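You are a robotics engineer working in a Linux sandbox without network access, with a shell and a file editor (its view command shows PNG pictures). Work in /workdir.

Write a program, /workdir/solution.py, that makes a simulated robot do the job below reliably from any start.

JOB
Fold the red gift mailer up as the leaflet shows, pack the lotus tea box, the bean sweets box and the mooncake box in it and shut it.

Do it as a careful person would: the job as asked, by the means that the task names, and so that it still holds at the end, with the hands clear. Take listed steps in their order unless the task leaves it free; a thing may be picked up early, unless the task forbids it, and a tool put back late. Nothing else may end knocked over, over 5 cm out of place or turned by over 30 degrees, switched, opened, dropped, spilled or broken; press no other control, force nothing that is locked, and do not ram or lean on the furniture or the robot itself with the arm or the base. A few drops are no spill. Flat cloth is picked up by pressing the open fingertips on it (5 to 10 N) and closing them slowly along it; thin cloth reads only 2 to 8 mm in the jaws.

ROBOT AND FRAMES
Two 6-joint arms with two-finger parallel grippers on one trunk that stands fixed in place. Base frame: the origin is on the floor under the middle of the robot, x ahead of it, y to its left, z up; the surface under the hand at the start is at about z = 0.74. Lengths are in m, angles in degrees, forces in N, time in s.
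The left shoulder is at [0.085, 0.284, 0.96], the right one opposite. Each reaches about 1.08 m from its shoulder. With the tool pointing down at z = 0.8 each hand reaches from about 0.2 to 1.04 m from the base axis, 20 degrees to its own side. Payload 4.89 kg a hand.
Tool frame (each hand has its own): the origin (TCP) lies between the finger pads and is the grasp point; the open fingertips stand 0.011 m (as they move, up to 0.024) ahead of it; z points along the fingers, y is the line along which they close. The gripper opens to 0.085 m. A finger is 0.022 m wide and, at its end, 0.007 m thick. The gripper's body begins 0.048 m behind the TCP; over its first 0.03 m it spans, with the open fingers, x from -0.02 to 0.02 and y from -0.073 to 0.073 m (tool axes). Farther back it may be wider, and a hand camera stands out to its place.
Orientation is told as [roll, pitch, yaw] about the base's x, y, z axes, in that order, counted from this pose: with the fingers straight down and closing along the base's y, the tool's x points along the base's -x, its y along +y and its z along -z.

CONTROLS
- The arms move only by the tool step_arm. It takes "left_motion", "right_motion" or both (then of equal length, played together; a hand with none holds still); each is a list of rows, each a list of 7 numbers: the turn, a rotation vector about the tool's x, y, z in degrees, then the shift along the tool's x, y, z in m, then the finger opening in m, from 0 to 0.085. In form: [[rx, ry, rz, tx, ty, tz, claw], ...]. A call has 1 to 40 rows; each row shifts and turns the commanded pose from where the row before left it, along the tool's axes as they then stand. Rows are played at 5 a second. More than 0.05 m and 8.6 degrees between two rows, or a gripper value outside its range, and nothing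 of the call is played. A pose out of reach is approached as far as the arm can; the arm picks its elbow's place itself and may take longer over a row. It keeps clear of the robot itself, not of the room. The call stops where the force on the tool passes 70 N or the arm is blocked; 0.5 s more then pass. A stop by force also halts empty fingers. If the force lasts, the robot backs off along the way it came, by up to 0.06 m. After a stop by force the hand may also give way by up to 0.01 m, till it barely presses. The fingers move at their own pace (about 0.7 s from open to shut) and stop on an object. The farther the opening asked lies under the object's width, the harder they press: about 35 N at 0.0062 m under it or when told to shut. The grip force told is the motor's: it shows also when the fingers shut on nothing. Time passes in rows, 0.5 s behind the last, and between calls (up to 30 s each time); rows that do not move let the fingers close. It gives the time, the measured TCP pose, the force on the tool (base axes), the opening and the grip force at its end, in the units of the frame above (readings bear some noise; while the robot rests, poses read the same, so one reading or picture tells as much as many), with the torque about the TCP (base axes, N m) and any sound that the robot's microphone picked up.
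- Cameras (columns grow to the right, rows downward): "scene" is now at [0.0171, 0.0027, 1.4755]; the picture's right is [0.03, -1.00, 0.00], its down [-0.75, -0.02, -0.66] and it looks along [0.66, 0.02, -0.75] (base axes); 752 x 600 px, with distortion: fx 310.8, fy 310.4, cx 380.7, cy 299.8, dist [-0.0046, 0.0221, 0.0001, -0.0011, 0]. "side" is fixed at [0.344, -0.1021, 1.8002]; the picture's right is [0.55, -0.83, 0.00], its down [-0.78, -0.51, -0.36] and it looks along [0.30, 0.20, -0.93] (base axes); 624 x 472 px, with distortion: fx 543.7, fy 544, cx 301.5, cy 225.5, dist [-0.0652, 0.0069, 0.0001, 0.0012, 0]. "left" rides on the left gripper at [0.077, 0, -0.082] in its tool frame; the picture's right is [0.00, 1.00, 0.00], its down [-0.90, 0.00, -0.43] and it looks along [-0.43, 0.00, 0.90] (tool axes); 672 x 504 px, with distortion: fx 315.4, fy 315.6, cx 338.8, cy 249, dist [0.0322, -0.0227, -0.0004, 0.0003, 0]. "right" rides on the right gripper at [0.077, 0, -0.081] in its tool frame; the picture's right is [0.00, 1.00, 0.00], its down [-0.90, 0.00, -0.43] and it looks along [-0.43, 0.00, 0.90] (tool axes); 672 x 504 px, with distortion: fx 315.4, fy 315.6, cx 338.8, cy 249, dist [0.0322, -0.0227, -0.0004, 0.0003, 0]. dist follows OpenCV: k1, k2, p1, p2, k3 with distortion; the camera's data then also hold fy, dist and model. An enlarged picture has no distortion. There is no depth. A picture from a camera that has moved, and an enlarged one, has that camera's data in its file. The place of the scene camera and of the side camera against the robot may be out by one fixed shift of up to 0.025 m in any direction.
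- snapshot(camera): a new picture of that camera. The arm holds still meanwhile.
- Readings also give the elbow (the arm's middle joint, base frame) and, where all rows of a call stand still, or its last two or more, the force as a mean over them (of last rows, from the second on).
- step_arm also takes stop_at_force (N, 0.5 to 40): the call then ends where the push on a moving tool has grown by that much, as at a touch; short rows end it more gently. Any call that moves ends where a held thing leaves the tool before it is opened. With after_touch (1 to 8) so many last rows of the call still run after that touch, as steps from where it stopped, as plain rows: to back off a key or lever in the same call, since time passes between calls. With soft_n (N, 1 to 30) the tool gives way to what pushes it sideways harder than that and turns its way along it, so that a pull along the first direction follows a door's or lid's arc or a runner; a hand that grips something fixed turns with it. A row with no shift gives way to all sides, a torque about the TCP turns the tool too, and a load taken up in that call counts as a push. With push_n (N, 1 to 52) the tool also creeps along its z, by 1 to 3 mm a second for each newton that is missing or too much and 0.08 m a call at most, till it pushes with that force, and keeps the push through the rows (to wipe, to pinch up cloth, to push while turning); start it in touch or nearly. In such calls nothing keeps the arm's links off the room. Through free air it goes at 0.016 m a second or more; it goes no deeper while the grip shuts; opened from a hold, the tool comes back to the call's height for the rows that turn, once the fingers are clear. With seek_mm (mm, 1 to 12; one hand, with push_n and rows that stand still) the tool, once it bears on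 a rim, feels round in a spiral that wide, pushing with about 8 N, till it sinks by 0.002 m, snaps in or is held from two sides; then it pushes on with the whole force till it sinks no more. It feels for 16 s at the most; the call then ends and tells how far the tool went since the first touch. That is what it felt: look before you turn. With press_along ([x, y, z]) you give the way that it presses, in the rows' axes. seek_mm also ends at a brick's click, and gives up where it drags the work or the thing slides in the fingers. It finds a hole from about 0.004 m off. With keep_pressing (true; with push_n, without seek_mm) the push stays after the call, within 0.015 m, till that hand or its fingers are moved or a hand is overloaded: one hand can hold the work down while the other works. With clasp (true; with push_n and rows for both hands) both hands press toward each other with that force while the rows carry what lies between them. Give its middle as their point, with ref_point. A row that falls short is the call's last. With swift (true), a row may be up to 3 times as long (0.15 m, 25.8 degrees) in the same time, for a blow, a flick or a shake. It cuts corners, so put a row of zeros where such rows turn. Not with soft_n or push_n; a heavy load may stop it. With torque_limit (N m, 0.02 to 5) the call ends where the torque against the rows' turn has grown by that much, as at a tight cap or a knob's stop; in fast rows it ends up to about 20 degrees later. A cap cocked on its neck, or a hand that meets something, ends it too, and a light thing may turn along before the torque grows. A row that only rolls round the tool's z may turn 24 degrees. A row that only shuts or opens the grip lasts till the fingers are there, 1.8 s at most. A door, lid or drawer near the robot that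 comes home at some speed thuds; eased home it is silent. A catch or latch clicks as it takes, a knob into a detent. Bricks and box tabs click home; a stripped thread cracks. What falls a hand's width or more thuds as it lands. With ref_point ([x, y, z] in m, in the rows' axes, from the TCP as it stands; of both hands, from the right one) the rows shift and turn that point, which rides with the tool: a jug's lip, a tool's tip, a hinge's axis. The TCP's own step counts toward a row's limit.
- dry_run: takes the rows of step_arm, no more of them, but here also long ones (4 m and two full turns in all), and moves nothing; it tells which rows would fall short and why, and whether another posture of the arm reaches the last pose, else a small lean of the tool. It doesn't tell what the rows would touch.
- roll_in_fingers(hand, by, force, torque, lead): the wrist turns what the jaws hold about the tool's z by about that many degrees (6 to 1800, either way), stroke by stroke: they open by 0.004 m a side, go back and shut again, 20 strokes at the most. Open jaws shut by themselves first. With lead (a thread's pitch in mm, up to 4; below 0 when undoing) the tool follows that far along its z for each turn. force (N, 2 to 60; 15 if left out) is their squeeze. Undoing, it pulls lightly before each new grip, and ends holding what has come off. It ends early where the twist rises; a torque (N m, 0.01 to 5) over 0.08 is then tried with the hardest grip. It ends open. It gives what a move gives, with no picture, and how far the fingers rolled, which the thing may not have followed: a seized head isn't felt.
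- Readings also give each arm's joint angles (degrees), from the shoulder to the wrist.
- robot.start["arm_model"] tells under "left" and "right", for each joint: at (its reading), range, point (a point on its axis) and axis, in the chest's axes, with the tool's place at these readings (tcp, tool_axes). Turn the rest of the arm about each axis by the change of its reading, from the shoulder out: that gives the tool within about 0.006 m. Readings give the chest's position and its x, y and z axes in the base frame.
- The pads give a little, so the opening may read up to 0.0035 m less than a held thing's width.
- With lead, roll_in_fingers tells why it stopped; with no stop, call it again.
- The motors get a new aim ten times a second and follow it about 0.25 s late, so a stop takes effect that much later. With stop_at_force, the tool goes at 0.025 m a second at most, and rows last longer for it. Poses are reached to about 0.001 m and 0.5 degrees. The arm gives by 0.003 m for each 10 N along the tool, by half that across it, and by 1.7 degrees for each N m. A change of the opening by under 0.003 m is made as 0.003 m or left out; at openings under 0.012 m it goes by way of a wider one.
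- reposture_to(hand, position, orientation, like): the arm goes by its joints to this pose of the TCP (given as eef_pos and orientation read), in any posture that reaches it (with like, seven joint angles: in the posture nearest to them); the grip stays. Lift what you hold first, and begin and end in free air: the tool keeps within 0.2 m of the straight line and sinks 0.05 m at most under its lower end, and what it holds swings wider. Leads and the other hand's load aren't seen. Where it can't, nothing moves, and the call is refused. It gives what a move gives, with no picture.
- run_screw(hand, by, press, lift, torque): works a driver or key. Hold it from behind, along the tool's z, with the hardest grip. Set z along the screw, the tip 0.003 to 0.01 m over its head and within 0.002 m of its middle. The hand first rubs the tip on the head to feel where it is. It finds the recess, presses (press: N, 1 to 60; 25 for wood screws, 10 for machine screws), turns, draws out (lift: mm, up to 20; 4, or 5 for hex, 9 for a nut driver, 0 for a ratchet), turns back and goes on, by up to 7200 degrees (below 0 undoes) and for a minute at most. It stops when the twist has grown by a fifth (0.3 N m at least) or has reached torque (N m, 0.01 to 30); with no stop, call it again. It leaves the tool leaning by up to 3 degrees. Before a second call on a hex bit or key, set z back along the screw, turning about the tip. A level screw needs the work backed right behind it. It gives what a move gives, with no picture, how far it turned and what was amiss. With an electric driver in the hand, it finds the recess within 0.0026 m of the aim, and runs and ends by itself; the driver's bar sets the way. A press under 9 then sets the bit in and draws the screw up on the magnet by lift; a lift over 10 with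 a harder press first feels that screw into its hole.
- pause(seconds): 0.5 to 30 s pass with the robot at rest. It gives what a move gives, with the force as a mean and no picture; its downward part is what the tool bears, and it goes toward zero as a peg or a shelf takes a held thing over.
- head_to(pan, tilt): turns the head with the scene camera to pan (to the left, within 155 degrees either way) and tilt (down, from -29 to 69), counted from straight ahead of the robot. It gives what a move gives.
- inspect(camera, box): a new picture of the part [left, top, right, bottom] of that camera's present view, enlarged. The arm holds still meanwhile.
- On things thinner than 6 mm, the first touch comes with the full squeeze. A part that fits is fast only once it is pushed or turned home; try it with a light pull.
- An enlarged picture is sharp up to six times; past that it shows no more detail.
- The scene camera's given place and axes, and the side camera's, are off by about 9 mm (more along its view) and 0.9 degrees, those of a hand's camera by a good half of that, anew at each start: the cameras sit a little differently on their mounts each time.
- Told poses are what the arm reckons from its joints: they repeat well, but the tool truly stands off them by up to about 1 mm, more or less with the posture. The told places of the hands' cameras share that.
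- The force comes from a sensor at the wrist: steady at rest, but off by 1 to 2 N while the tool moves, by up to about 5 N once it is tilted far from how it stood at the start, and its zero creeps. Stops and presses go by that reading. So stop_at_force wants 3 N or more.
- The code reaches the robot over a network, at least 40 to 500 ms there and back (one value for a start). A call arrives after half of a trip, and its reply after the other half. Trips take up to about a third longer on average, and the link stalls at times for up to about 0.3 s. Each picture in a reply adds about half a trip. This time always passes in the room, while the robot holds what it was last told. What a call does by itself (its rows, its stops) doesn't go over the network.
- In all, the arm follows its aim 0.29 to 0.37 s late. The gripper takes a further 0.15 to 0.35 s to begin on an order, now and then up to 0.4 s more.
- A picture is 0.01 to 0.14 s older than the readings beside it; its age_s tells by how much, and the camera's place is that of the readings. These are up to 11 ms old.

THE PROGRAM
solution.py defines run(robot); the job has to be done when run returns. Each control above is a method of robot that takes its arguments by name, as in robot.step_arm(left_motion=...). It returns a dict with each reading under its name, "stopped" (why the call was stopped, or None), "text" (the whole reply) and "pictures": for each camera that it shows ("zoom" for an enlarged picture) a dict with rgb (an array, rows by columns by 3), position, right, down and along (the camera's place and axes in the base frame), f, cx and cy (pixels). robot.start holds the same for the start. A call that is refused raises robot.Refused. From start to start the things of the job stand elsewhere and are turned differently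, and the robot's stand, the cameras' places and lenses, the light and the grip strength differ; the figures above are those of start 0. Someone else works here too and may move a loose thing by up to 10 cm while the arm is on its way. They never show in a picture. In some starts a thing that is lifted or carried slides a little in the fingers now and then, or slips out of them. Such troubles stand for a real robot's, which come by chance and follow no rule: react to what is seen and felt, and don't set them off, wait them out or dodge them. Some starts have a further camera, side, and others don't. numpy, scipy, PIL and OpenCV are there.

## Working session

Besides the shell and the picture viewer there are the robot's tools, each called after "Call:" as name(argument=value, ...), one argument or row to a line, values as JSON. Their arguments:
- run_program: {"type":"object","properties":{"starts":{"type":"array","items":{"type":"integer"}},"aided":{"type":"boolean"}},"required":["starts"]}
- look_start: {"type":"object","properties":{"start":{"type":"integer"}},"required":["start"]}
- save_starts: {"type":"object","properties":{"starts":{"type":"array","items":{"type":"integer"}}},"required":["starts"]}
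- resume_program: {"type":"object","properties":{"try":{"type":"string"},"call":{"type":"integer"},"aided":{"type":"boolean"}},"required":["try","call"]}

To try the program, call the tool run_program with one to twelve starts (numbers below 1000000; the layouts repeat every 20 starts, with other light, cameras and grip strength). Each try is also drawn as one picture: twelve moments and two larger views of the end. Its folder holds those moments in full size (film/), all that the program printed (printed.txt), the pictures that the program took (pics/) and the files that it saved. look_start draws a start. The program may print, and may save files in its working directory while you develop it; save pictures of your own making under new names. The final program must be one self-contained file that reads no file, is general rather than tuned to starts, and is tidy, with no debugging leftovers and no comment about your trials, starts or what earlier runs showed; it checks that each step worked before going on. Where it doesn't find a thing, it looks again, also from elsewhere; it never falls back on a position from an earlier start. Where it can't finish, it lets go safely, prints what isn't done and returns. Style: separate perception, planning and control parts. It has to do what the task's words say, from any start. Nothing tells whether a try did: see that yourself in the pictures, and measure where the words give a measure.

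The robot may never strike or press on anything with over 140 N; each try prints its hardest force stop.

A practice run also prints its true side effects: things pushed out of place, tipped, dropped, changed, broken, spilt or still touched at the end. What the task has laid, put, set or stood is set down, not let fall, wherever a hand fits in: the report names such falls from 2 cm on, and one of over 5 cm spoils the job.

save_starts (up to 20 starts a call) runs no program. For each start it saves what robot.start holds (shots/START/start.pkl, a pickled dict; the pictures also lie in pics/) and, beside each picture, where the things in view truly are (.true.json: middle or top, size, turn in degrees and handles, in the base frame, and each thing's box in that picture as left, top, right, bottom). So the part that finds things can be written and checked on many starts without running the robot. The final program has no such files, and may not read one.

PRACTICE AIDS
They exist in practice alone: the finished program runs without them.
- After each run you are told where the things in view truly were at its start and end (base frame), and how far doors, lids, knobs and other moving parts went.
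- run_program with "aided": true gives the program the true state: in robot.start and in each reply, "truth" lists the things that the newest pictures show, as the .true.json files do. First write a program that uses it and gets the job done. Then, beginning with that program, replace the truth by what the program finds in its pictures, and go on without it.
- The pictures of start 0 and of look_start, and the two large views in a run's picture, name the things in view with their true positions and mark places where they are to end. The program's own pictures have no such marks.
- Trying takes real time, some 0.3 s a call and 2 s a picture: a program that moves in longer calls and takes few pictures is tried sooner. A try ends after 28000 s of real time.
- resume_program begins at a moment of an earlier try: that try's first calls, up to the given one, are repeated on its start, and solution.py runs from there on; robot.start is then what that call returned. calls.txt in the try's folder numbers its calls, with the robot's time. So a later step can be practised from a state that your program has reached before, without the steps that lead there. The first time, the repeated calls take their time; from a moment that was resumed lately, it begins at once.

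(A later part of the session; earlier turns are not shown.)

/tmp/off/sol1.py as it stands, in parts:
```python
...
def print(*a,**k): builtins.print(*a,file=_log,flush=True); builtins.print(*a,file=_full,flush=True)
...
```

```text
truly, at the end (base frame, m): red gift mailer middle [0.586, -0.001, 0.741], turned -89.0 degrees; lotus tea box middle [0.588, -0.05, 0.753], turned 90.0 degrees; red gift mailer inside top [0.59, -0.001, 0.743], turned -89.0 degrees; bean sweets box middle [0.587, 0.05, 0.752], turned -87.0 degrees; mooncake box middle [0.588, 0.002, 0.754], turned 91.0 degrees; red gift mailer left lid wing middle [0.62, 0.082, 0.86], turned to 87.2 degrees (shut 90.0, open 0.0); red gift mailer right lid wing middle [0.646, -0.106, 0.86], turned to -0.7 degrees (shut 90.0, open 0.0); red gift mailer right wall top middle [0.587, -0.091, 0.805], turned to 83.5 degrees (shut 90.0, open 0.0); red gift mailer left wall top middle [0.585, 0.089, 0.805], turned to 82.5 degrees (shut 90.0, open 0.0); red gift mailer right front ear middle [0.556, -0.092, 0.772], turned to 89.5 degrees (shut 90.0, open 0.0); red gift mailer left front ear middle [0.553, 0.088, 0.772], turned to 89.5 degrees (shut 90.0, open 0.0); red gift mailer right outer wall middle [0.587, -0.095, 0.773], turned to 89.6 degrees (shut 90.0, open 0.0); red gift mailer left outer wall middle [0.585, 0.092, 0.773], turned to 89.6 degrees (shut 90.0, open 0.0); red gift mailer right inner wall middle [0.587, -0.088, 0.774], turned to 95.8 degrees (shut 90.0, open 0.0); red gift mailer left inner wall middle [0.585, 0.085, 0.774], turned to 96.8 degrees (shut 90.0, open 0.0); red gift mailer left back ear middle [0.616, 0.089, 0.772], turned to 89.5 degrees (shut 90.0, open 0.0)
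truly, parts that move: red gift mailer left inner wall turns from 90 (shut) to 0 (open) degrees: 0 at the start, 0 to 108.3 on the way, 96.8 at the end; red gift mailer left front ear turns from 90 (shut) to 0 (open) degrees: -0 at the start, -4.3 to 148.9 on the way, 89.5 at the end; red gift mailer left wall top turns from 90 (shut) to 0 (open) degrees: 0 at the start, 0 to 99.4 on the way, 82.5 at the end; red gift mailer left outer wall turns from 90 (shut) to 0 (open) degrees: -0 at the start, -0 to 90.4 on the way, 89.6 at the end; red gift mailer right inner wall turns from 90 (shut) to 0 (open) degrees: 0 at the start, 0 to 99.6 on the way, 95.8 at the end; red gift mailer right wall top turns from 90 (shut) to 0 (open) degrees: 0 at the start, 0 to 99.3 on the way, 83.5 at the end; red gift mailer right outer wall turns from 90 (shut) to 0 (open) degrees: -0 at the start, -0 to 90.4 on the way, 89.6 at the end; red gift mailer right back ear turns from 90 (shut) to 0 (open) degrees: 0 at the start, -1.2 to 142.9 on the way, 89.5 at the end
Traceback (most recent call last):
  File "solution.py", line 1665, in run
    job.work()
    ~~~~~~~~^^
  File "solution.py", line 1115, in work
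    if self.to_do[0][1]():
       ~~~~~~~~~~~~~~~~^^
  File "solution.py", line 1607, in fold_wing
    peak = WING_PEAKS[self.sight.angle(wing) > 60]
           ~~~~~~~~~~^^^^^^^^^^^^^^^^^^^^^^^^^^^^^
TypeError: tuple indices must be integers or slices, not numpy.bool

start 143: the program ran to its end; ended at 795 s after 378 calls; force stops 0; side effects: none; picture: runs/047_start143/film.png
truly, at the start (base frame, m): red gift mailer middle [0.767, -0.094, 0.741], turned 11.0 degrees; lotus tea box middle [0.609, -0.331, 0.75], turned -130.0 degrees; red gift mailer inside top [0.766, -0.09, 0.743], turned 11.0 degrees; bean sweets box middle [0.853, 0.269, 0.749], turned 175.0 degrees; mooncake box middle [0.99, 0.284, 0.751], turned 171.0 degrees; red gift mailer left front ear middle [0.67, -0.2, 0.741], turned to -0.0 degrees (shut 90.0, open 0.0); red gift mailer left inner wall middle [0.576, -0.129, 0.741], turned to 0.0 degrees (shut 90.0, open 0.0); red gift mailer left wall top middle [0.61, -0.123, 0.741], turned to 0.0 degrees (shut 90.0, open 0.0); red gift mailer left outer wall middle [0.644, -0.117, 0.741], turned to -0.0 degrees (shut 90.0, open 0.0); red gift mailer front wall middle [0.783, -0.18, 0.741], turned to 0.0 degrees (shut 90.0, open 0.0); red gift mailer tuck flap middle [0.72, 0.159, 0.741], turned to -0.0 degrees (shut 90.0, open 0.0); red gift mailer left back ear middle [0.638, -0.03, 0.741], turned to 0.0 degrees (shut 90.0, open 0.0); red gift mailer left lid wing middle [0.632, 0.059, 0.741], turned to 0.0 degrees (shut 90.0, open 0.0); red gift mailer lid middle [0.735, 0.078, 0.741], turned to -0.0 degrees (shut 90.0, open 0.0); red gift mailer back wall middle [0.751, -0.007, 0.741], turned to -0.0 degrees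 (shut 90.0, open 0.0); red gift mailer right lid wing middle [0.839, 0.097, 0.741], turned to 0.0 degrees (shut 90.0, open 0.0)
truly, at the end (base frame, m): red gift mailer middle [0.613, -0.001, 0.741], turned -91.0 degrees; lotus tea box middle [0.615, -0.05, 0.753], turned -92.0 degrees; red gift mailer inside top [0.617, -0.001, 0.743], turned -91.0 degrees; bean sweets box middle [0.617, 0.05, 0.752], turned -89.0 degrees; mooncake box middle [0.616, 0.0, 0.754], turned 179.0 degrees; red gift mailer right wall top middle [0.612, -0.091, 0.805], turned to 82.5 degrees (shut 90.0, open 0.0); red gift mailer left wall top middle [0.614, 0.089, 0.805], turned to 82.9 degrees (shut 90.0, open 0.0); red gift mailer right front ear middle [0.581, -0.091, 0.772], turned to 89.5 degrees (shut 90.0, open 0.0); red gift mailer left front ear middle [0.583, 0.09, 0.772], turned to 89.5 degrees (shut 90.0, open 0.0); red gift mailer right outer wall middle [0.612, -0.094, 0.773], turned to 89.6 degrees (shut 90.0, open 0.0); red gift mailer left outer wall middle [0.615, 0.093, 0.773], turned to 89.6 degrees (shut 90.0, open 0.0); red gift mailer right lid wing middle [0.614, -0.083, 0.779], turned to 89.4 degrees (shut 90.0, open 0.0); red gift mailer left lid wing middle [0.616, 0.081, 0.779], turned to 89.1 degrees (shut 90.0, open 0.0); red gift mailer right inner wall middle [0.612, -0.087, 0.774], turned to 96.8 degrees (shut 90.0, open 0.0); red gift mailer left inner wall middle [0.614, 0.085, 0.774], turned to 96.4 degrees (shut 90.0, open 0.0); red gift mailer right back ear middle [0.643, -0.091, 0.771], turned to 89.5 degrees (shut 90.0, open 0.0)
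truly, parts that move: red gift mailer left front ear turns from 90 (shut) to 0 (open) degrees: -0 at the start, -4.1 to 147.4 on the way, 89.5 at the end; red gift mailer left inner wall turns from 90 (shut) to 0 (open) degrees: 0 at the start, 0 to 109.5 on the way, 96.4 at the end; red gift mailer left wall top turns from 90 (shut) to 0 (open) degrees: 0 at the start, 0 to 98.9 on the way, 82.9 at the end; red gift mailer left outer wall turns from 90 (shut) to 0 (open) degrees: -0 at the start, -0 to 90.4 on the way, 89.6 at the end; red gift mailer front wall turns from 90 (shut) to 0 (open) degrees: 0 at the start, -3.9 to 136.8 on the way, 89.4 at the end; red gift mailer tuck flap turns from 90 (shut) to 0 (open) degrees: -0 at the start, -0 to 114.7 on the way, 88.2 at the end; red gift mailer left back ear turns from 90 (shut) to 0 (open) degrees: 0 at the start, -3.3 to 144.1 on the way, 89.5 at the end; red gift mailer left lid wing turns from 90 (shut) to 0 (open) degrees: 0 at the start, 0 to 156.8 on the way, 89.1 at the end
The mailer is folded, packed and shut.
```

```bash
cd /workdir; cmp solution.py /tmp/sol_047.py && echo same; cat src/c_vision.py
```

```text
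same


# ---------------------------------------------------------------- perception

TABLE_TINT = (-0.23, -0.27)    # logarithms of its red and its blue over its green


class Picture:
    """A camera picture.  `mount` corrects the camera's told place: a turn and a shift in its own axes."""

    def __init__(self, camera, data, mount):
        self.camera, self.mount = camera, mount
        self.told_position = np.array(data["position"], float) * 1000
        u, _, v = np.linalg.svd(np.array([data["right"], data["down"], data["along"]], float))
        self.told_axes = u @ v
        self.focal = np.array([data["f"], data.get("fy", data["f"])], float)
        self.centre = np.array([data["cx"], data["cy"]], float)
        self.distortion = np.array(data.get("dist", np.zeros(5)), float)
        self.rgb = cv2.GaussianBlur(np.asarray(data["rgb"], np.float32), (0, 0), 0.6)
        red, green, _ = np.moveaxis(self.rgb, 2, 0)
        self.excess = red - green
        self.redness = self.excess / (red + green + 20)
        evidence = np.where(self.redness > 0.2, 1, -0.7 * (green > 60)).astype(np.float32)   # a dark hand hides things
        self.evidence = cv2.resize(evidence, None, fx=0.5, fy=0.5, interpolation=cv2.INTER_AREA)

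    def masks(self, dimmest, glow=0.0):
        """Masks of the table's green, the card's red, the hands' dark grey and each box's own colour.

        `glow` allows for the red light that the card casts.
        """
        logs = np.log(self.rgb + dimmest / 6)
        tint = logs[..., ::2] - logs[..., 1:2] - TABLE_TINT
        table = (np.abs(tint).max(2) < 0.16) & (self.rgb[..., 1] > 60)
        brightness = 130
        if table.sum() > 2000:
            tint, brightness = tint - np.median(tint[table], 0), np.median(self.rgb[table, 1])
        red, blue = np.moveaxis(tint, 2, 0)
        lit = self.rgb.max(2) > dimmest
        grey = (np.abs(red - 0.2) < 0.16) & (np.abs(blue - 0.2) < 0.26) & (self.rgb[..., 1] < 0.65 * brightness)
        return {"table": lit & (np.abs(tint).max(2) < 0.14), "card": (self.redness > 0.2) & (blue > -0.35),
                "dark": ~lit | grey,
                LOTUS: (self.rgb[..., 1] > 0.8 * dimmest) & (red < 0.02) & (blue < -0.18),
                BEAN: lit & (red < 0.12 + glow) & (blue > 0.43 - glow),
                MOONCAKE: lit & (np.abs(red - 0.48) < 0.22) & (blue < -0.35)}

    @cached_property
    def colours(self):
        return self.masks(dimmest=45)

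    def colours_within(self, *solids):
        """The masks for a shady part of the picture, where all the solids (given by their corners) show."""
        window = np.ones(self.redness.shape, bool)
        for corners in solids:
            outline = cv2.convexHull(self.project(corners).astype(np.int32))
            window &= cv2.fillConvexPoly(np.zeros(window.shape, np.uint8), outline, 1) > 0
        colours = {key: mask & window for key, mask in self.masks(dimmest=18, glow=0.11).items() if key != "table"}
        return {**colours, "dark": ~window | (self.rgb.max(2) < 14)}

    def place(self):
        return self.told_position + self.mount[3:] @ self.told_axes, turn(self.mount[:3], 1) @ self.told_axes

    def project(self, points):
        position, axes = self.place()
        q = (np.asarray(points) - position) @ axes.T
        x, y = np.moveaxis(np.clip(q[..., :2] / np.maximum(q[..., 2:], 1), -1.6, 1.6), -1, 0)
        k1, k2, p1, p2, k3 = self.distortion
        r = np.minimum(x * x + y * y, 2.5)
        radial = 1 + r * (k1 + r * (k2 + r * k3))
        bent = np.stack([x * radial + 2 * p1 * x * y + p2 * (r + 2 * x * x),
                         y * radial + 2 * p2 * x * y + p1 * (r + 2 * y * y)], -1)
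        return self.centre + self.focal * bent

    def rays(self, pixels):
        flat = ((np.asarray(pixels, float) - self.centre) / self.focal).reshape(-1, 1, 2)
        flat = cv2.undistortPoints(flat, np.eye(3), self.distortion).reshape(-1, 2)
        return np.c_[flat, np.ones(len(flat))] @ self.place()[1]

    def on_level(self, pixels, z):
        """Where the pixels' rays meet the level plane at the height z."""
        position, rays = self.place()[0], self.rays(pixels)
        return position + rays * ((z - position[2]) / np.minimum(rays[:, 2], -1e-3))[:, None]

    def shows(self, pixels, margin=4):
        return np.all((pixels > margin) & (pixels < np.array(self.excess.shape[::-1]) - 1 - margin), -1)

    @staticmethod
    def sample(image, pixels):
        pixels = pixels.astype(np.float32)
        return cv2.remap(image, pixels[..., 0], pixels[..., 1], cv2.INTER_LINEAR, borderMode=cv2.BORDER_REPLICATE)

    def profiles(self, image, pixels, normals, offsets):
        return self.sample(image, pixels[:, None] + normals[:, None] * offsets[None, :, None])


def peaks(strength, offsets):
    """The offset, finer than the grid, and the height of each row's highest peak."""
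    rows, i = np.arange(len(strength)), strength[:, 1:-1].argmax(1) + 1
    before, top, after = strength[rows, i - 1], strength[rows, i], strength[rows, i + 1]
    nudge = np.clip(0.5 * (before - after) / np.minimum(before - 2 * top + after, -1e-6), -0.5, 0.5)
    return offsets[i] + nudge * (offsets[1] - offsets[0]), top


def gauss_newton_step(values, spreads, prior, residuals, scale):
    """Improve `values` (a list of (container, key)) on robustly weighted residuals and a Gaussian prior."""
    now = residuals()
    jacobian = np.zeros((len(now), len(values)))
    for i, (holder, key) in enumerate(values):
        holder[key] += 0.05
        jacobian[:, i] = (residuals() - now) / 0.05
        holder[key] -= 0.05
    drift = np.array([holder[key] for holder, key in values]) - prior
    step = np.zeros(len(values))
    for _ in range(4):
        weights = 1 / (1 + ((now + jacobian @ step) / scale) ** 2) ** 2 / 4
        step = -np.linalg.solve(jacobian.T @ (jacobian * weights[:, None]) + np.diag(spreads ** -2.0),
                                jacobian.T @ (now * weights) + drift / spreads ** 2)
    for (holder, key), change in zip(values, step):
        holder[key] += change


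def card_depths(placed, origin, rays):
    """For each panel and ray, the multiple of the ray at which it meets the panel, or infinity."""
    depths = np.full((len(PANELS), len(rays)), np.inf)
    for row, (name, panel) in zip(depths, PANELS.items()):
        axes, offset = placed[name]
        start, ways = (origin - offset) @ axes, rays @ axes
        depth = -start[2] / np.where(np.abs(ways[:, 2]) < 1e-9, 1e-9, ways[:, 2])
        inside = ((start + ways * depth[:, None]) @ panel.normals.T <= panel.reaches + 0.7).all(1) & (depth > 0)
        row[inside] = depth[inside]
    return depths


class Marks:
    """The points of the mailer that should show in a picture, on its outline or on a pale line."""

    def __init__(self, picture, state):
        self.picture = picture
        placed, eye = placed_panels(state), picture.place()[0]
        groups = [(name, panel.rim, panel.rim_normals, False) for name, panel in PANELS.items()]
        groups.append(("floor", SLOTS, np.tile([1.0, 0, 0], (len(SLOTS), 1)), True))
        panel, flat, spot, across, line, usable = map(np.concatenate, zip(*(
            self.candidates(placed, eye, state["z"], *group) for group in groups)))
        pixels = picture.project(spot)
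        usable &= picture.shows(pixels)
        panel, flat, spot, across, line, pixels = (a[usable] for a in (panel, flat, spot, across, line, pixels))
        normals = picture.project(spot + across) - pixels
        normals /= np.maximum(np.linalg.norm(normals, axis=1), 1e-9)[:, None]
        pixel_size = (np.linalg.norm(spot - eye, axis=1) / picture.focal[0])[:, None]
        depths = card_depths(placed, eye, spot - eye)
        depths[panel, np.arange(len(panel))] = np.inf
        hidden = depths.min(0) < 0.985
        backed, fronted = (np.isfinite(card_depths(placed, eye, spot + across * pixel_size * k - eye)).any(0)
                           for k in (4, -2.5))
        keep = ~hidden & fronted & (line | ~backed)
        self.panel, self.flat, self.normals, self.line = panel[keep], flat[keep], normals[keep], (line & backed)[keep]
        self.across = across[keep]

    @staticmethod
    def candidates(placed, eye, table, name, rim, rim_normals, slot):
        axes, offset = placed[name]
        view = (eye - offset) @ axes - rim
        view /= np.linalg.norm(view, axis=1)[:, None]
        facing, cut_facing = view[:, 2], (view * rim_normals).sum(1)
        pale = np.abs(rim_normals[:, 1]) > 0.5     # cuts across the flutes are cream, cuts along them red
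        line = slot | pale & (cut_facing > 0.45) & ((rim @ axes[2] + offset[2]) > table + 12)
        depth = np.where(line, 0, np.where((cut_facing > 0) & ~pale, -1, 1) * np.sign(facing) * CARD / 2)
        flat = rim + depth[:, None] * [0, 0, 1]
        across = np.cross(np.cross(rim_normals, (0, 0, 1)), view)
        across *= np.sign((across * rim_normals).sum(1))[:, None]
        across /= np.maximum(np.linalg.norm(across, axis=1), 1e-9)[:, None]
        usable = line | (np.abs(facing) > 0.15)
        index = np.full(len(rim), list(PANELS).index(name))
        return index, flat, flat @ axes.T + offset, across @ axes.T, line, usable

    def pixels(self, placed):
        axes, offsets = map(np.array, zip(*placed.values()))
        return self.picture.project(np.einsum("nij,nj->ni", axes[self.panel], self.flat) + offsets[self.panel])

    def seek(self, placed, reach):
        """Look along each mark's normal for its edge or line."""
        pixels, picture = self.pixels(placed), self.picture
        self.found, self.targets = np.zeros(len(pixels), bool), pixels
        if not len(pixels):
            return
        offsets = steps(-reach, reach, 0.5)

        def at(image, shift):
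            return picture.profiles(image, pixels, self.normals, offsets + shift)

        inner, outer = at(picture.redness, -2.5), at(picture.redness, 2.5)
        fall = (at(picture.excess, -0.75) - at(picture.excess, 0.75)) / 25
        edge = np.minimum(fall, 1 + fall / 10) * (inner > 0.17) * (outer < 0.15) * (inner - outer > 0.13)
        inner, outer = at(picture.redness, -3.5), at(picture.redness, 3.5)
        dip = (np.minimum(inner, outer) - (at(picture.redness, -0.7) + at(picture.redness, 0.7)) / 2) / 0.15
        line = np.minimum(dip, 1 + dip / 10) * (np.minimum(inner, outer) > 0.2)
        strength = np.where(self.line[:, None], line, edge) * (1 - 0.03 * (offsets / reach) ** 2)
        offset, height = peaks(strength, offsets)
        self.found = (height > 0.35) & (np.abs(offset) < reach - 0.6)
        self.targets = pixels + self.normals * offset[:, None]

    def misfit(self, placed):
        return ((self.pixels(placed) - self.targets) * self.normals).sum(1)[self.found]


def fit_mailer(pictures, state, spreads, mounts=(), reaches=(12, 8, 5, 3, 3, 3)):
    """Refine the state's entries named in `spreads`, and the given mounts, on the pictures' edges.

    Returns the share of the marks that show where they should.
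    """
    values = [(state, key) for key in spreads] + [(mount, i) for mount in mounts for i in range(6)]
    sigmas = np.array(list(spreads.values()) + [0.6, 0.6, 0.6, 5, 5, 5] * len(mounts), float)
    prior = np.array([state[key] for key in spreads] + [0] * 6 * len(mounts), float)

    def residuals():
        placed = placed_panels(state)
        return np.concatenate([m.misfit(placed) for m in marks])

    for reach in reaches:
        marks = [Marks(picture, state) for picture in pictures]
        for m in marks:
            m.seek(placed_panels(state), reach)
        gauss_newton_step(values, sigmas, prior, residuals, max(1.2, reach / 2.5))
    return np.sum(np.abs(residuals()) < 1.5) / max(sum(len(m.panel) for m in marks), 100)


def find_table_edge(pictures, z):
    """The table's near edge as a frame: x along the edge to the right, y onto the table."""
    xs, ys = steps(150, 800, 1), steps(-450, 450, 10)
    grid = np.stack([*np.meshgrid(xs, ys), np.full((len(ys), len(xs)), z)], -1)
    points = []
    for picture in pictures:
        pixels = picture.project(grid)
        seen = cv2.erode(picture.shows(pixels).astype(np.uint8), np.ones((1, 25), np.uint8)) > 0
        redness = picture.sample(picture.redness, pixels)
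        mean = cv2.blur(redness, (9, 1))
        before, after = np.roll(mean, 7, 1), np.roll(mean, -7, 1)
        lit = cv2.erode(picture.sample(picture.rgb[..., 1].copy(), pixels), np.ones((1, 25), np.uint8)) > 45
        fall = (np.roll(redness, 1, 1) - np.roll(redness, -1, 1)) * (
            seen & lit & (before - after > 0.07) & (after < -0.05) & (np.abs(before - 0.05) < 0.1))
        x, height = peaks(fall, xs)
        points += [(a, b) for a, b, h in zip(x, ys, height) if h > 0.012]
    points = np.array(points).reshape(-1, 2)
    lines = [(x - slope * y, slope) for x, y in points[::3] for slope in steps(-0.06, 0.06, 0.01)]
    near = max((np.abs(points[:, 0] - x - slope * points[:, 1]) < 3 for x, slope in lines), key=np.sum, default=[])
    if np.sum(near) < 12:
        return None
    slope, x = np.polyfit(points[near, 1], points[near, 0], 1)
    return Frame((x, 0, z), -90 - np.degrees(slope))


def overlap(pictures, state):
    """How well the mailer's silhouette covers what is red and spares what is not."""
    placed = placed_panels(state)
    outlines = [panel.outline @ placed[name][0].T + placed[name][1] for name, panel in PANELS.items()]
    ends = np.cumsum([len(outline) for outline in outlines])[:-1]
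    total = 0.0
    for picture in pictures:
        mask = np.zeros(picture.evidence.shape, np.uint8)
        for polygon in np.split(((picture.project(np.vstack(outlines)) - 0.5) * 4).astype(np.int32), ends):
            cv2.fillConvexPoly(mask, polygon, 1, cv2.LINE_8, 3)
        total += cv2.mean(picture.evidence, mask)[0] * cv2.countNonZero(mask)
    return total


def climb(rate, state, strides, halvings=2):
    """The best rating that is reached by steps from the state, and the state that has it."""
    best = rate(state)
    for scale in 0.5 ** np.arange(halvings + 1):
        improved = True
        while improved:
            improved = False
            for key, stride in strides.items():
                for change in (stride * scale, -stride * scale):
                    trial = {**state, key: state[key] + change}
                    score = rate(trial)
                    if score > best:
                        best, state, improved = score, trial, True
                        break
    return best, state


def search_mailer(pictures, state):
    """The mailer's place, sought at every turn round the largest patch of red."""
    patches = []
    for picture in pictures:
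        red = cv2.morphologyEx((picture.redness > 0.2).astype(np.uint8), cv2.MORPH_OPEN, np.ones((5, 5), np.uint8))
        _, _, stats, middles = cv2.connectedComponentsWithStats(red)
        patches += [(area, picture.on_level([middle], state["z"])[0])
                    for area, middle in zip(stats[1:, cv2.CC_STAT_AREA], middles[1:])]
    if not patches:
        raise Trouble("the mailer is not in sight")
    middle = max(patches, key=lambda patch: patch[0])[1]
    rate, trials = partial(overlap, pictures), []
    for yaw in range(-180, 180, 20):
        x, y, _ = middle - turn_z(yaw) @ (0, 45, 0)
        trials.append(climb(rate, {**state, "x": x, "y": y, "yaw": yaw}, {"x": 24, "y": 24, "yaw": 8}, 1))
    return climb(rate, max(trials, key=lambda trial: trial[0])[1], {"x": 6, "y": 6, "yaw": 2}, 1)[1]


def box_cover(picture, image, state):
    """The sum of the image over a box's silhouette, and the silhouette's area."""
    outline = cv2.convexHull(picture.project(Box(**state).corners()).astype(np.float32))[:, 0]
    low = np.clip(outline.min(0).astype(int) - 1, 0, np.array(image.shape[::-1]) - 2)
    part = image[low[1]:max(int(outline[:, 1].max()), low[1]) + 2, low[0]:max(int(outline[:, 0].max()), low[0]) + 2]
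    mask = np.zeros(part.shape, np.uint8)
    cv2.fillConvexPoly(mask, np.round((outline - low) * 8).astype(np.int32), 255, cv2.LINE_AA, 3)
    return float(np.sum(part * mask)) / 255, max(cv2.contourArea(outline), 1)


def hulls(mask):
    """The mask with each of its patches filled out to its convex hull."""
    filled = np.zeros_like(mask)
    for outline in cv2.findContours(mask, cv2.RETR_EXTERNAL, cv2.CHAIN_APPROX_SIMPLE)[0]:
        cv2.fillConvexPoly(filled, cv2.convexHull(outline), 1)
    return filled


def fit_box(picture, colours, name, z):
    """The named box as the picture shows it, standing at the height z, and how well it shows; or None."""
    own = cv2.morphologyEx(colours[name].astype(np.uint8), cv2.MORPH_OPEN, np.ones((2, 2), np.uint8))
    other = np.any([colours[key] for key in colours if key not in (name, "dark")], 0)
    face = cv2.morphologyEx((~other & ~colours["dark"]).astype(np.uint8), cv2.MORPH_CLOSE, np.ones((5, 5), np.uint8))
    if name == MOONCAKE:     # unlike its neighbours, it has no white but what its own colour frames
        other |= face > 0
        framed = cv2.dilate(own, None)
        face &= cv2.morphologyEx(framed, cv2.MORPH_CLOSE, np.ones((15, 15), np.uint8)) | hulls(framed)
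    evidence = np.where(face, 0.8 + 0.4 * own, -1.0 * other).astype(np.float32)
    _, _, stats, middles = cv2.connectedComponentsWithStats(own)
    width, length, height = BOX_SIZE[name]

    def rate(state):
        return box_cover(picture, evidence, state)[0]

    found = []
    for i in np.argsort(-stats[1:, cv2.CC_STAT_AREA])[:3] + 1:
        x, y, _ = spot = picture.on_level([middles[i]], z + height)[0]
        pixel_size = np.linalg.norm(spot - picture.place()[0]) / picture.focal[0]
        if pixel_size > 2.2 or stats[i, cv2.CC_STAT_AREA] * pixel_size ** 2 < 90:
            continue
        fits = []
        for size, weight in (((width, length, height), 1), ((height, length, width), 0.88),
                             ((height, width, length), 0.85)):
            trials = [climb(rate, {"x": x, "y": y, "z": z, "yaw": yaw, "size": size}, {"x": 10, "y": 10, "yaw": 12}, 1)
                      for yaw in range(0, 180, 45)]
            score, state = climb(rate, max(trials, key=lambda trial: trial[0])[1], {"x": 2, "y": 2, "yaw": 3}, 3)
            fits.append((score * weight, state))
        state = max(fits, key=lambda fit: fit[0])[1]
        score, area = box_cover(picture, evidence, state)
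        with_margin = box_cover(picture, evidence, {**state, "size": np.add(state["size"], (20, 20, 0))})[0]
        coloured = box_cover(picture, own.astype(np.float32), state)[0]
        if score > 0.55 * area and with_margin < 0.85 * score and coloured > 0.05 * area:
            found.append((Box(**state), score / area))
    return max(found, key=lambda fit: fit[1], default=None)


def bare(picture, spot, radius):
    """Whether the picture shows nothing but the table round the spot."""
    disc = [(r * cos(a), r * sin(a), 0) for r in steps(0, radius, 15) for a in range(0, 360, 15)]
    pixels, table = picture.project(spot + disc), picture.colours["table"].astype(np.float32)
    return picture.shows(pixels).all() and picture.sample(table, pixels[None]).mean() > 0.97


class Sight:
    """Takes pictures and keeps what they tell about the table, the mailer and the boxes."""

    def __init__(self, robot):
        self.robot = robot
        self.mounts = {camera: np.zeros(6) for camera in ("left", "right", "scene")}
        self.state = {"x": 0.0, "y": 0.0, "z": 740.0, "yaw": 0.0, **{name: 0.0 for name in PANELS if name != "floor"}}
        self.fixed = set()       # creases that are locked in place
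        self.table = None
        self.boxes = {}

    def picture(self, camera):
        return Picture(camera, self.robot.snapshot(camera=camera)["pictures"][camera], self.mounts[camera])

    def hand_pictures(self):
        return [self.picture(camera) for camera in HAND_NAME.values()]

    def mailer(self):
        return Frame([self.state[key] for key in "xyz"], self.state["yaw"])

    def angle(self, panel):
        return self.state[panel]

    def expect_at(self, place):
        self.state.update(x=place.origin[0], y=place.origin[1], yaw=place.yaw)

    def lock(self, angles):
        self.state.update(angles)
        self.fixed.update(angles)

    def glance(self):
        """Find the blank and the table's edge roughly, with the head's camera."""
        scene = [self.picture("scene")]
        self.state = search_mailer(scene, self.state)
        self.table = find_table_edge(scene, self.state["z"])
        return self.table is not None

    def calibrate(self, pictures):
        """Fit the hand cameras' mounts together with the flat blank's place, then find the table's edge."""
        self.state = climb(partial(overlap, pictures), self.state, {"x": 12, "y": 12, "yaw": 3})[1]
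        support = fit_mailer(pictures, self.state, {"x": 20, "y": 20, "yaw": 5, "z": 0.25},
                             [self.mounts[camera] for camera in HAND_NAME.values()], (14, 12, 8, 5, 3, 3, 3))
        table = find_table_edge([p for p in pictures if self.table.local(p.place()[0])[1] > 30], self.state["z"])
        self.table = table or self.table
        return support > 0.6 and table is not None

    def look(self, expected):
        """Follow the mailer with both hand cameras; `expected` holds the angles of newly folded creases."""
        pictures = self.hand_pictures()
        rate = partial(overlap, pictures)
        loose = [name for name in PANELS if name not in self.fixed and (self.state.get(name) or name in expected)]
        state = {**self.state, **expected}
        for _ in range(2):
            state = climb(rate, state, {"x": 12, "y": 12, "yaw": 4})[1]
            for name, angle in expected.items():
                best = max(({**state, name: other} for other in steps(0, 100, 10)), key=rate)
                if rate(best) > rate(state) + 60:
                    state = best
            state = climb(rate, state, {"x": 3, "y": 3, "yaw": 1, **dict.fromkeys(expected, 6)}, 1)[1]
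            if fit_mailer(pictures, state, {"x": 5, "y": 5, "yaw": 2, **dict.fromkeys(loose, 6)}) > 0.45:
                self.state = state
                return True
            state = search_mailer(pictures, state)
        return False

    def inside(self, box):
        x, y, _ = np.abs(self.mailer().local(box.origin))
        return x < HALF_WIDTH - 15 and y < HALF_DEPTH - 8 and self.angle("front wall") > 45

    def beside(self, box):
        """Whether a box lies so near the folded mailer that the open hand would hit that."""
        x, y, _ = np.abs(self.mailer().local(box.origin))
        return x < HAND_ROOM and y < 170 and self.angle("front wall") > 45

    def others(self, name):
        return [box for key, box in self.boxes.items() if box and key != name]

    def find_box(self, name, pictures):
        """The named box on the table as the pictures show it best, or None."""
        fits = [fit_box(picture, picture.colours, name, self.state["z"]) for picture in pictures]
        fits = [fit for fit in fits if fit and self.table.local(fit[0].origin)[1] > 0]
        self.boxes[name] = max(fits, key=lambda fit: fit[1])[0] if fits else None
        return self.boxes[name]

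    def packed_box(self, name, picture):
        """The named box as it lies in the mailer, or None."""
        room, opening = (self.mailer().point(CUBE * size + (0, 0, z)) for size, z in
                         (((166, 108, 30), CARD), ((166, 104, 0), HEIGHT + CARD)))
        fit = fit_box(picture, picture.colours_within(room, opening), name, self.state["z"] + CARD)
        self.boxes[name] = fit[0] if fit and self.inside(fit[0]) else None
        return self.boxes[name]
```

```bash
cd /workdir; tail -22 runs/047_start142/calls.txt; ls dev; cat dev/build.py; python3 -c "import coverage" 2>&1; python3 -c "import numpy; print(numpy.__version__)"
```

```text
343 666.9 s snapshot
344 669.3 s step_arm
345 669.5 s snapshot
346 670.0 s snapshot
347 673.2 s step_arm
348 673.5 s snapshot
349 677.3 s step_arm
350 677.6 s snapshot
351 678.0 s snapshot
352 683.6 s step_arm
353 685.9 s step_arm
354 692.2 s step_arm
355 694.7 s step_arm
356 697.5 s step_arm
357 699.6 s step_arm
358 701.6 s step_arm
359 706.4 s pause
360 710.5 s step_arm
361 712.8 s step_arm
362 717.0 s step_arm
363 717.3 s snapshot
364 717.8 s snapshot
bt.py
build.py
cam.py
e1.py
e2.py
e3.py
e4.py
e5.py
e6.py
e7.py
geo0.py
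lib0.py
logs.sh
mkres.py
off.py
probe.py
sids.py
sim.py
st.py
vt.py
x1.py
x10.py
x11.py
x12.py
x2.py
x3.py
x4.py
x5.py
x6.py
x7.py
x8.py
x9.py
x_dev.py
x_drops.py
x_res.py
x_truth.py
import sys,glob
def source(extra=()):
    return ''.join(open(f).read() for f in sorted(glob.glob('/workdir/src/*.py')))+''.join(open('/workdir/dev/'+f).read() for f in extra)
if __name__=='__main__': open('/workdir/solution.py','w').write(source(sys.argv[1:]))
Traceback (most recent call last):
  File "<string>", line 1, in <module>
    import coverage
ModuleNotFoundError: No module named 'coverage'
2.3.5
```

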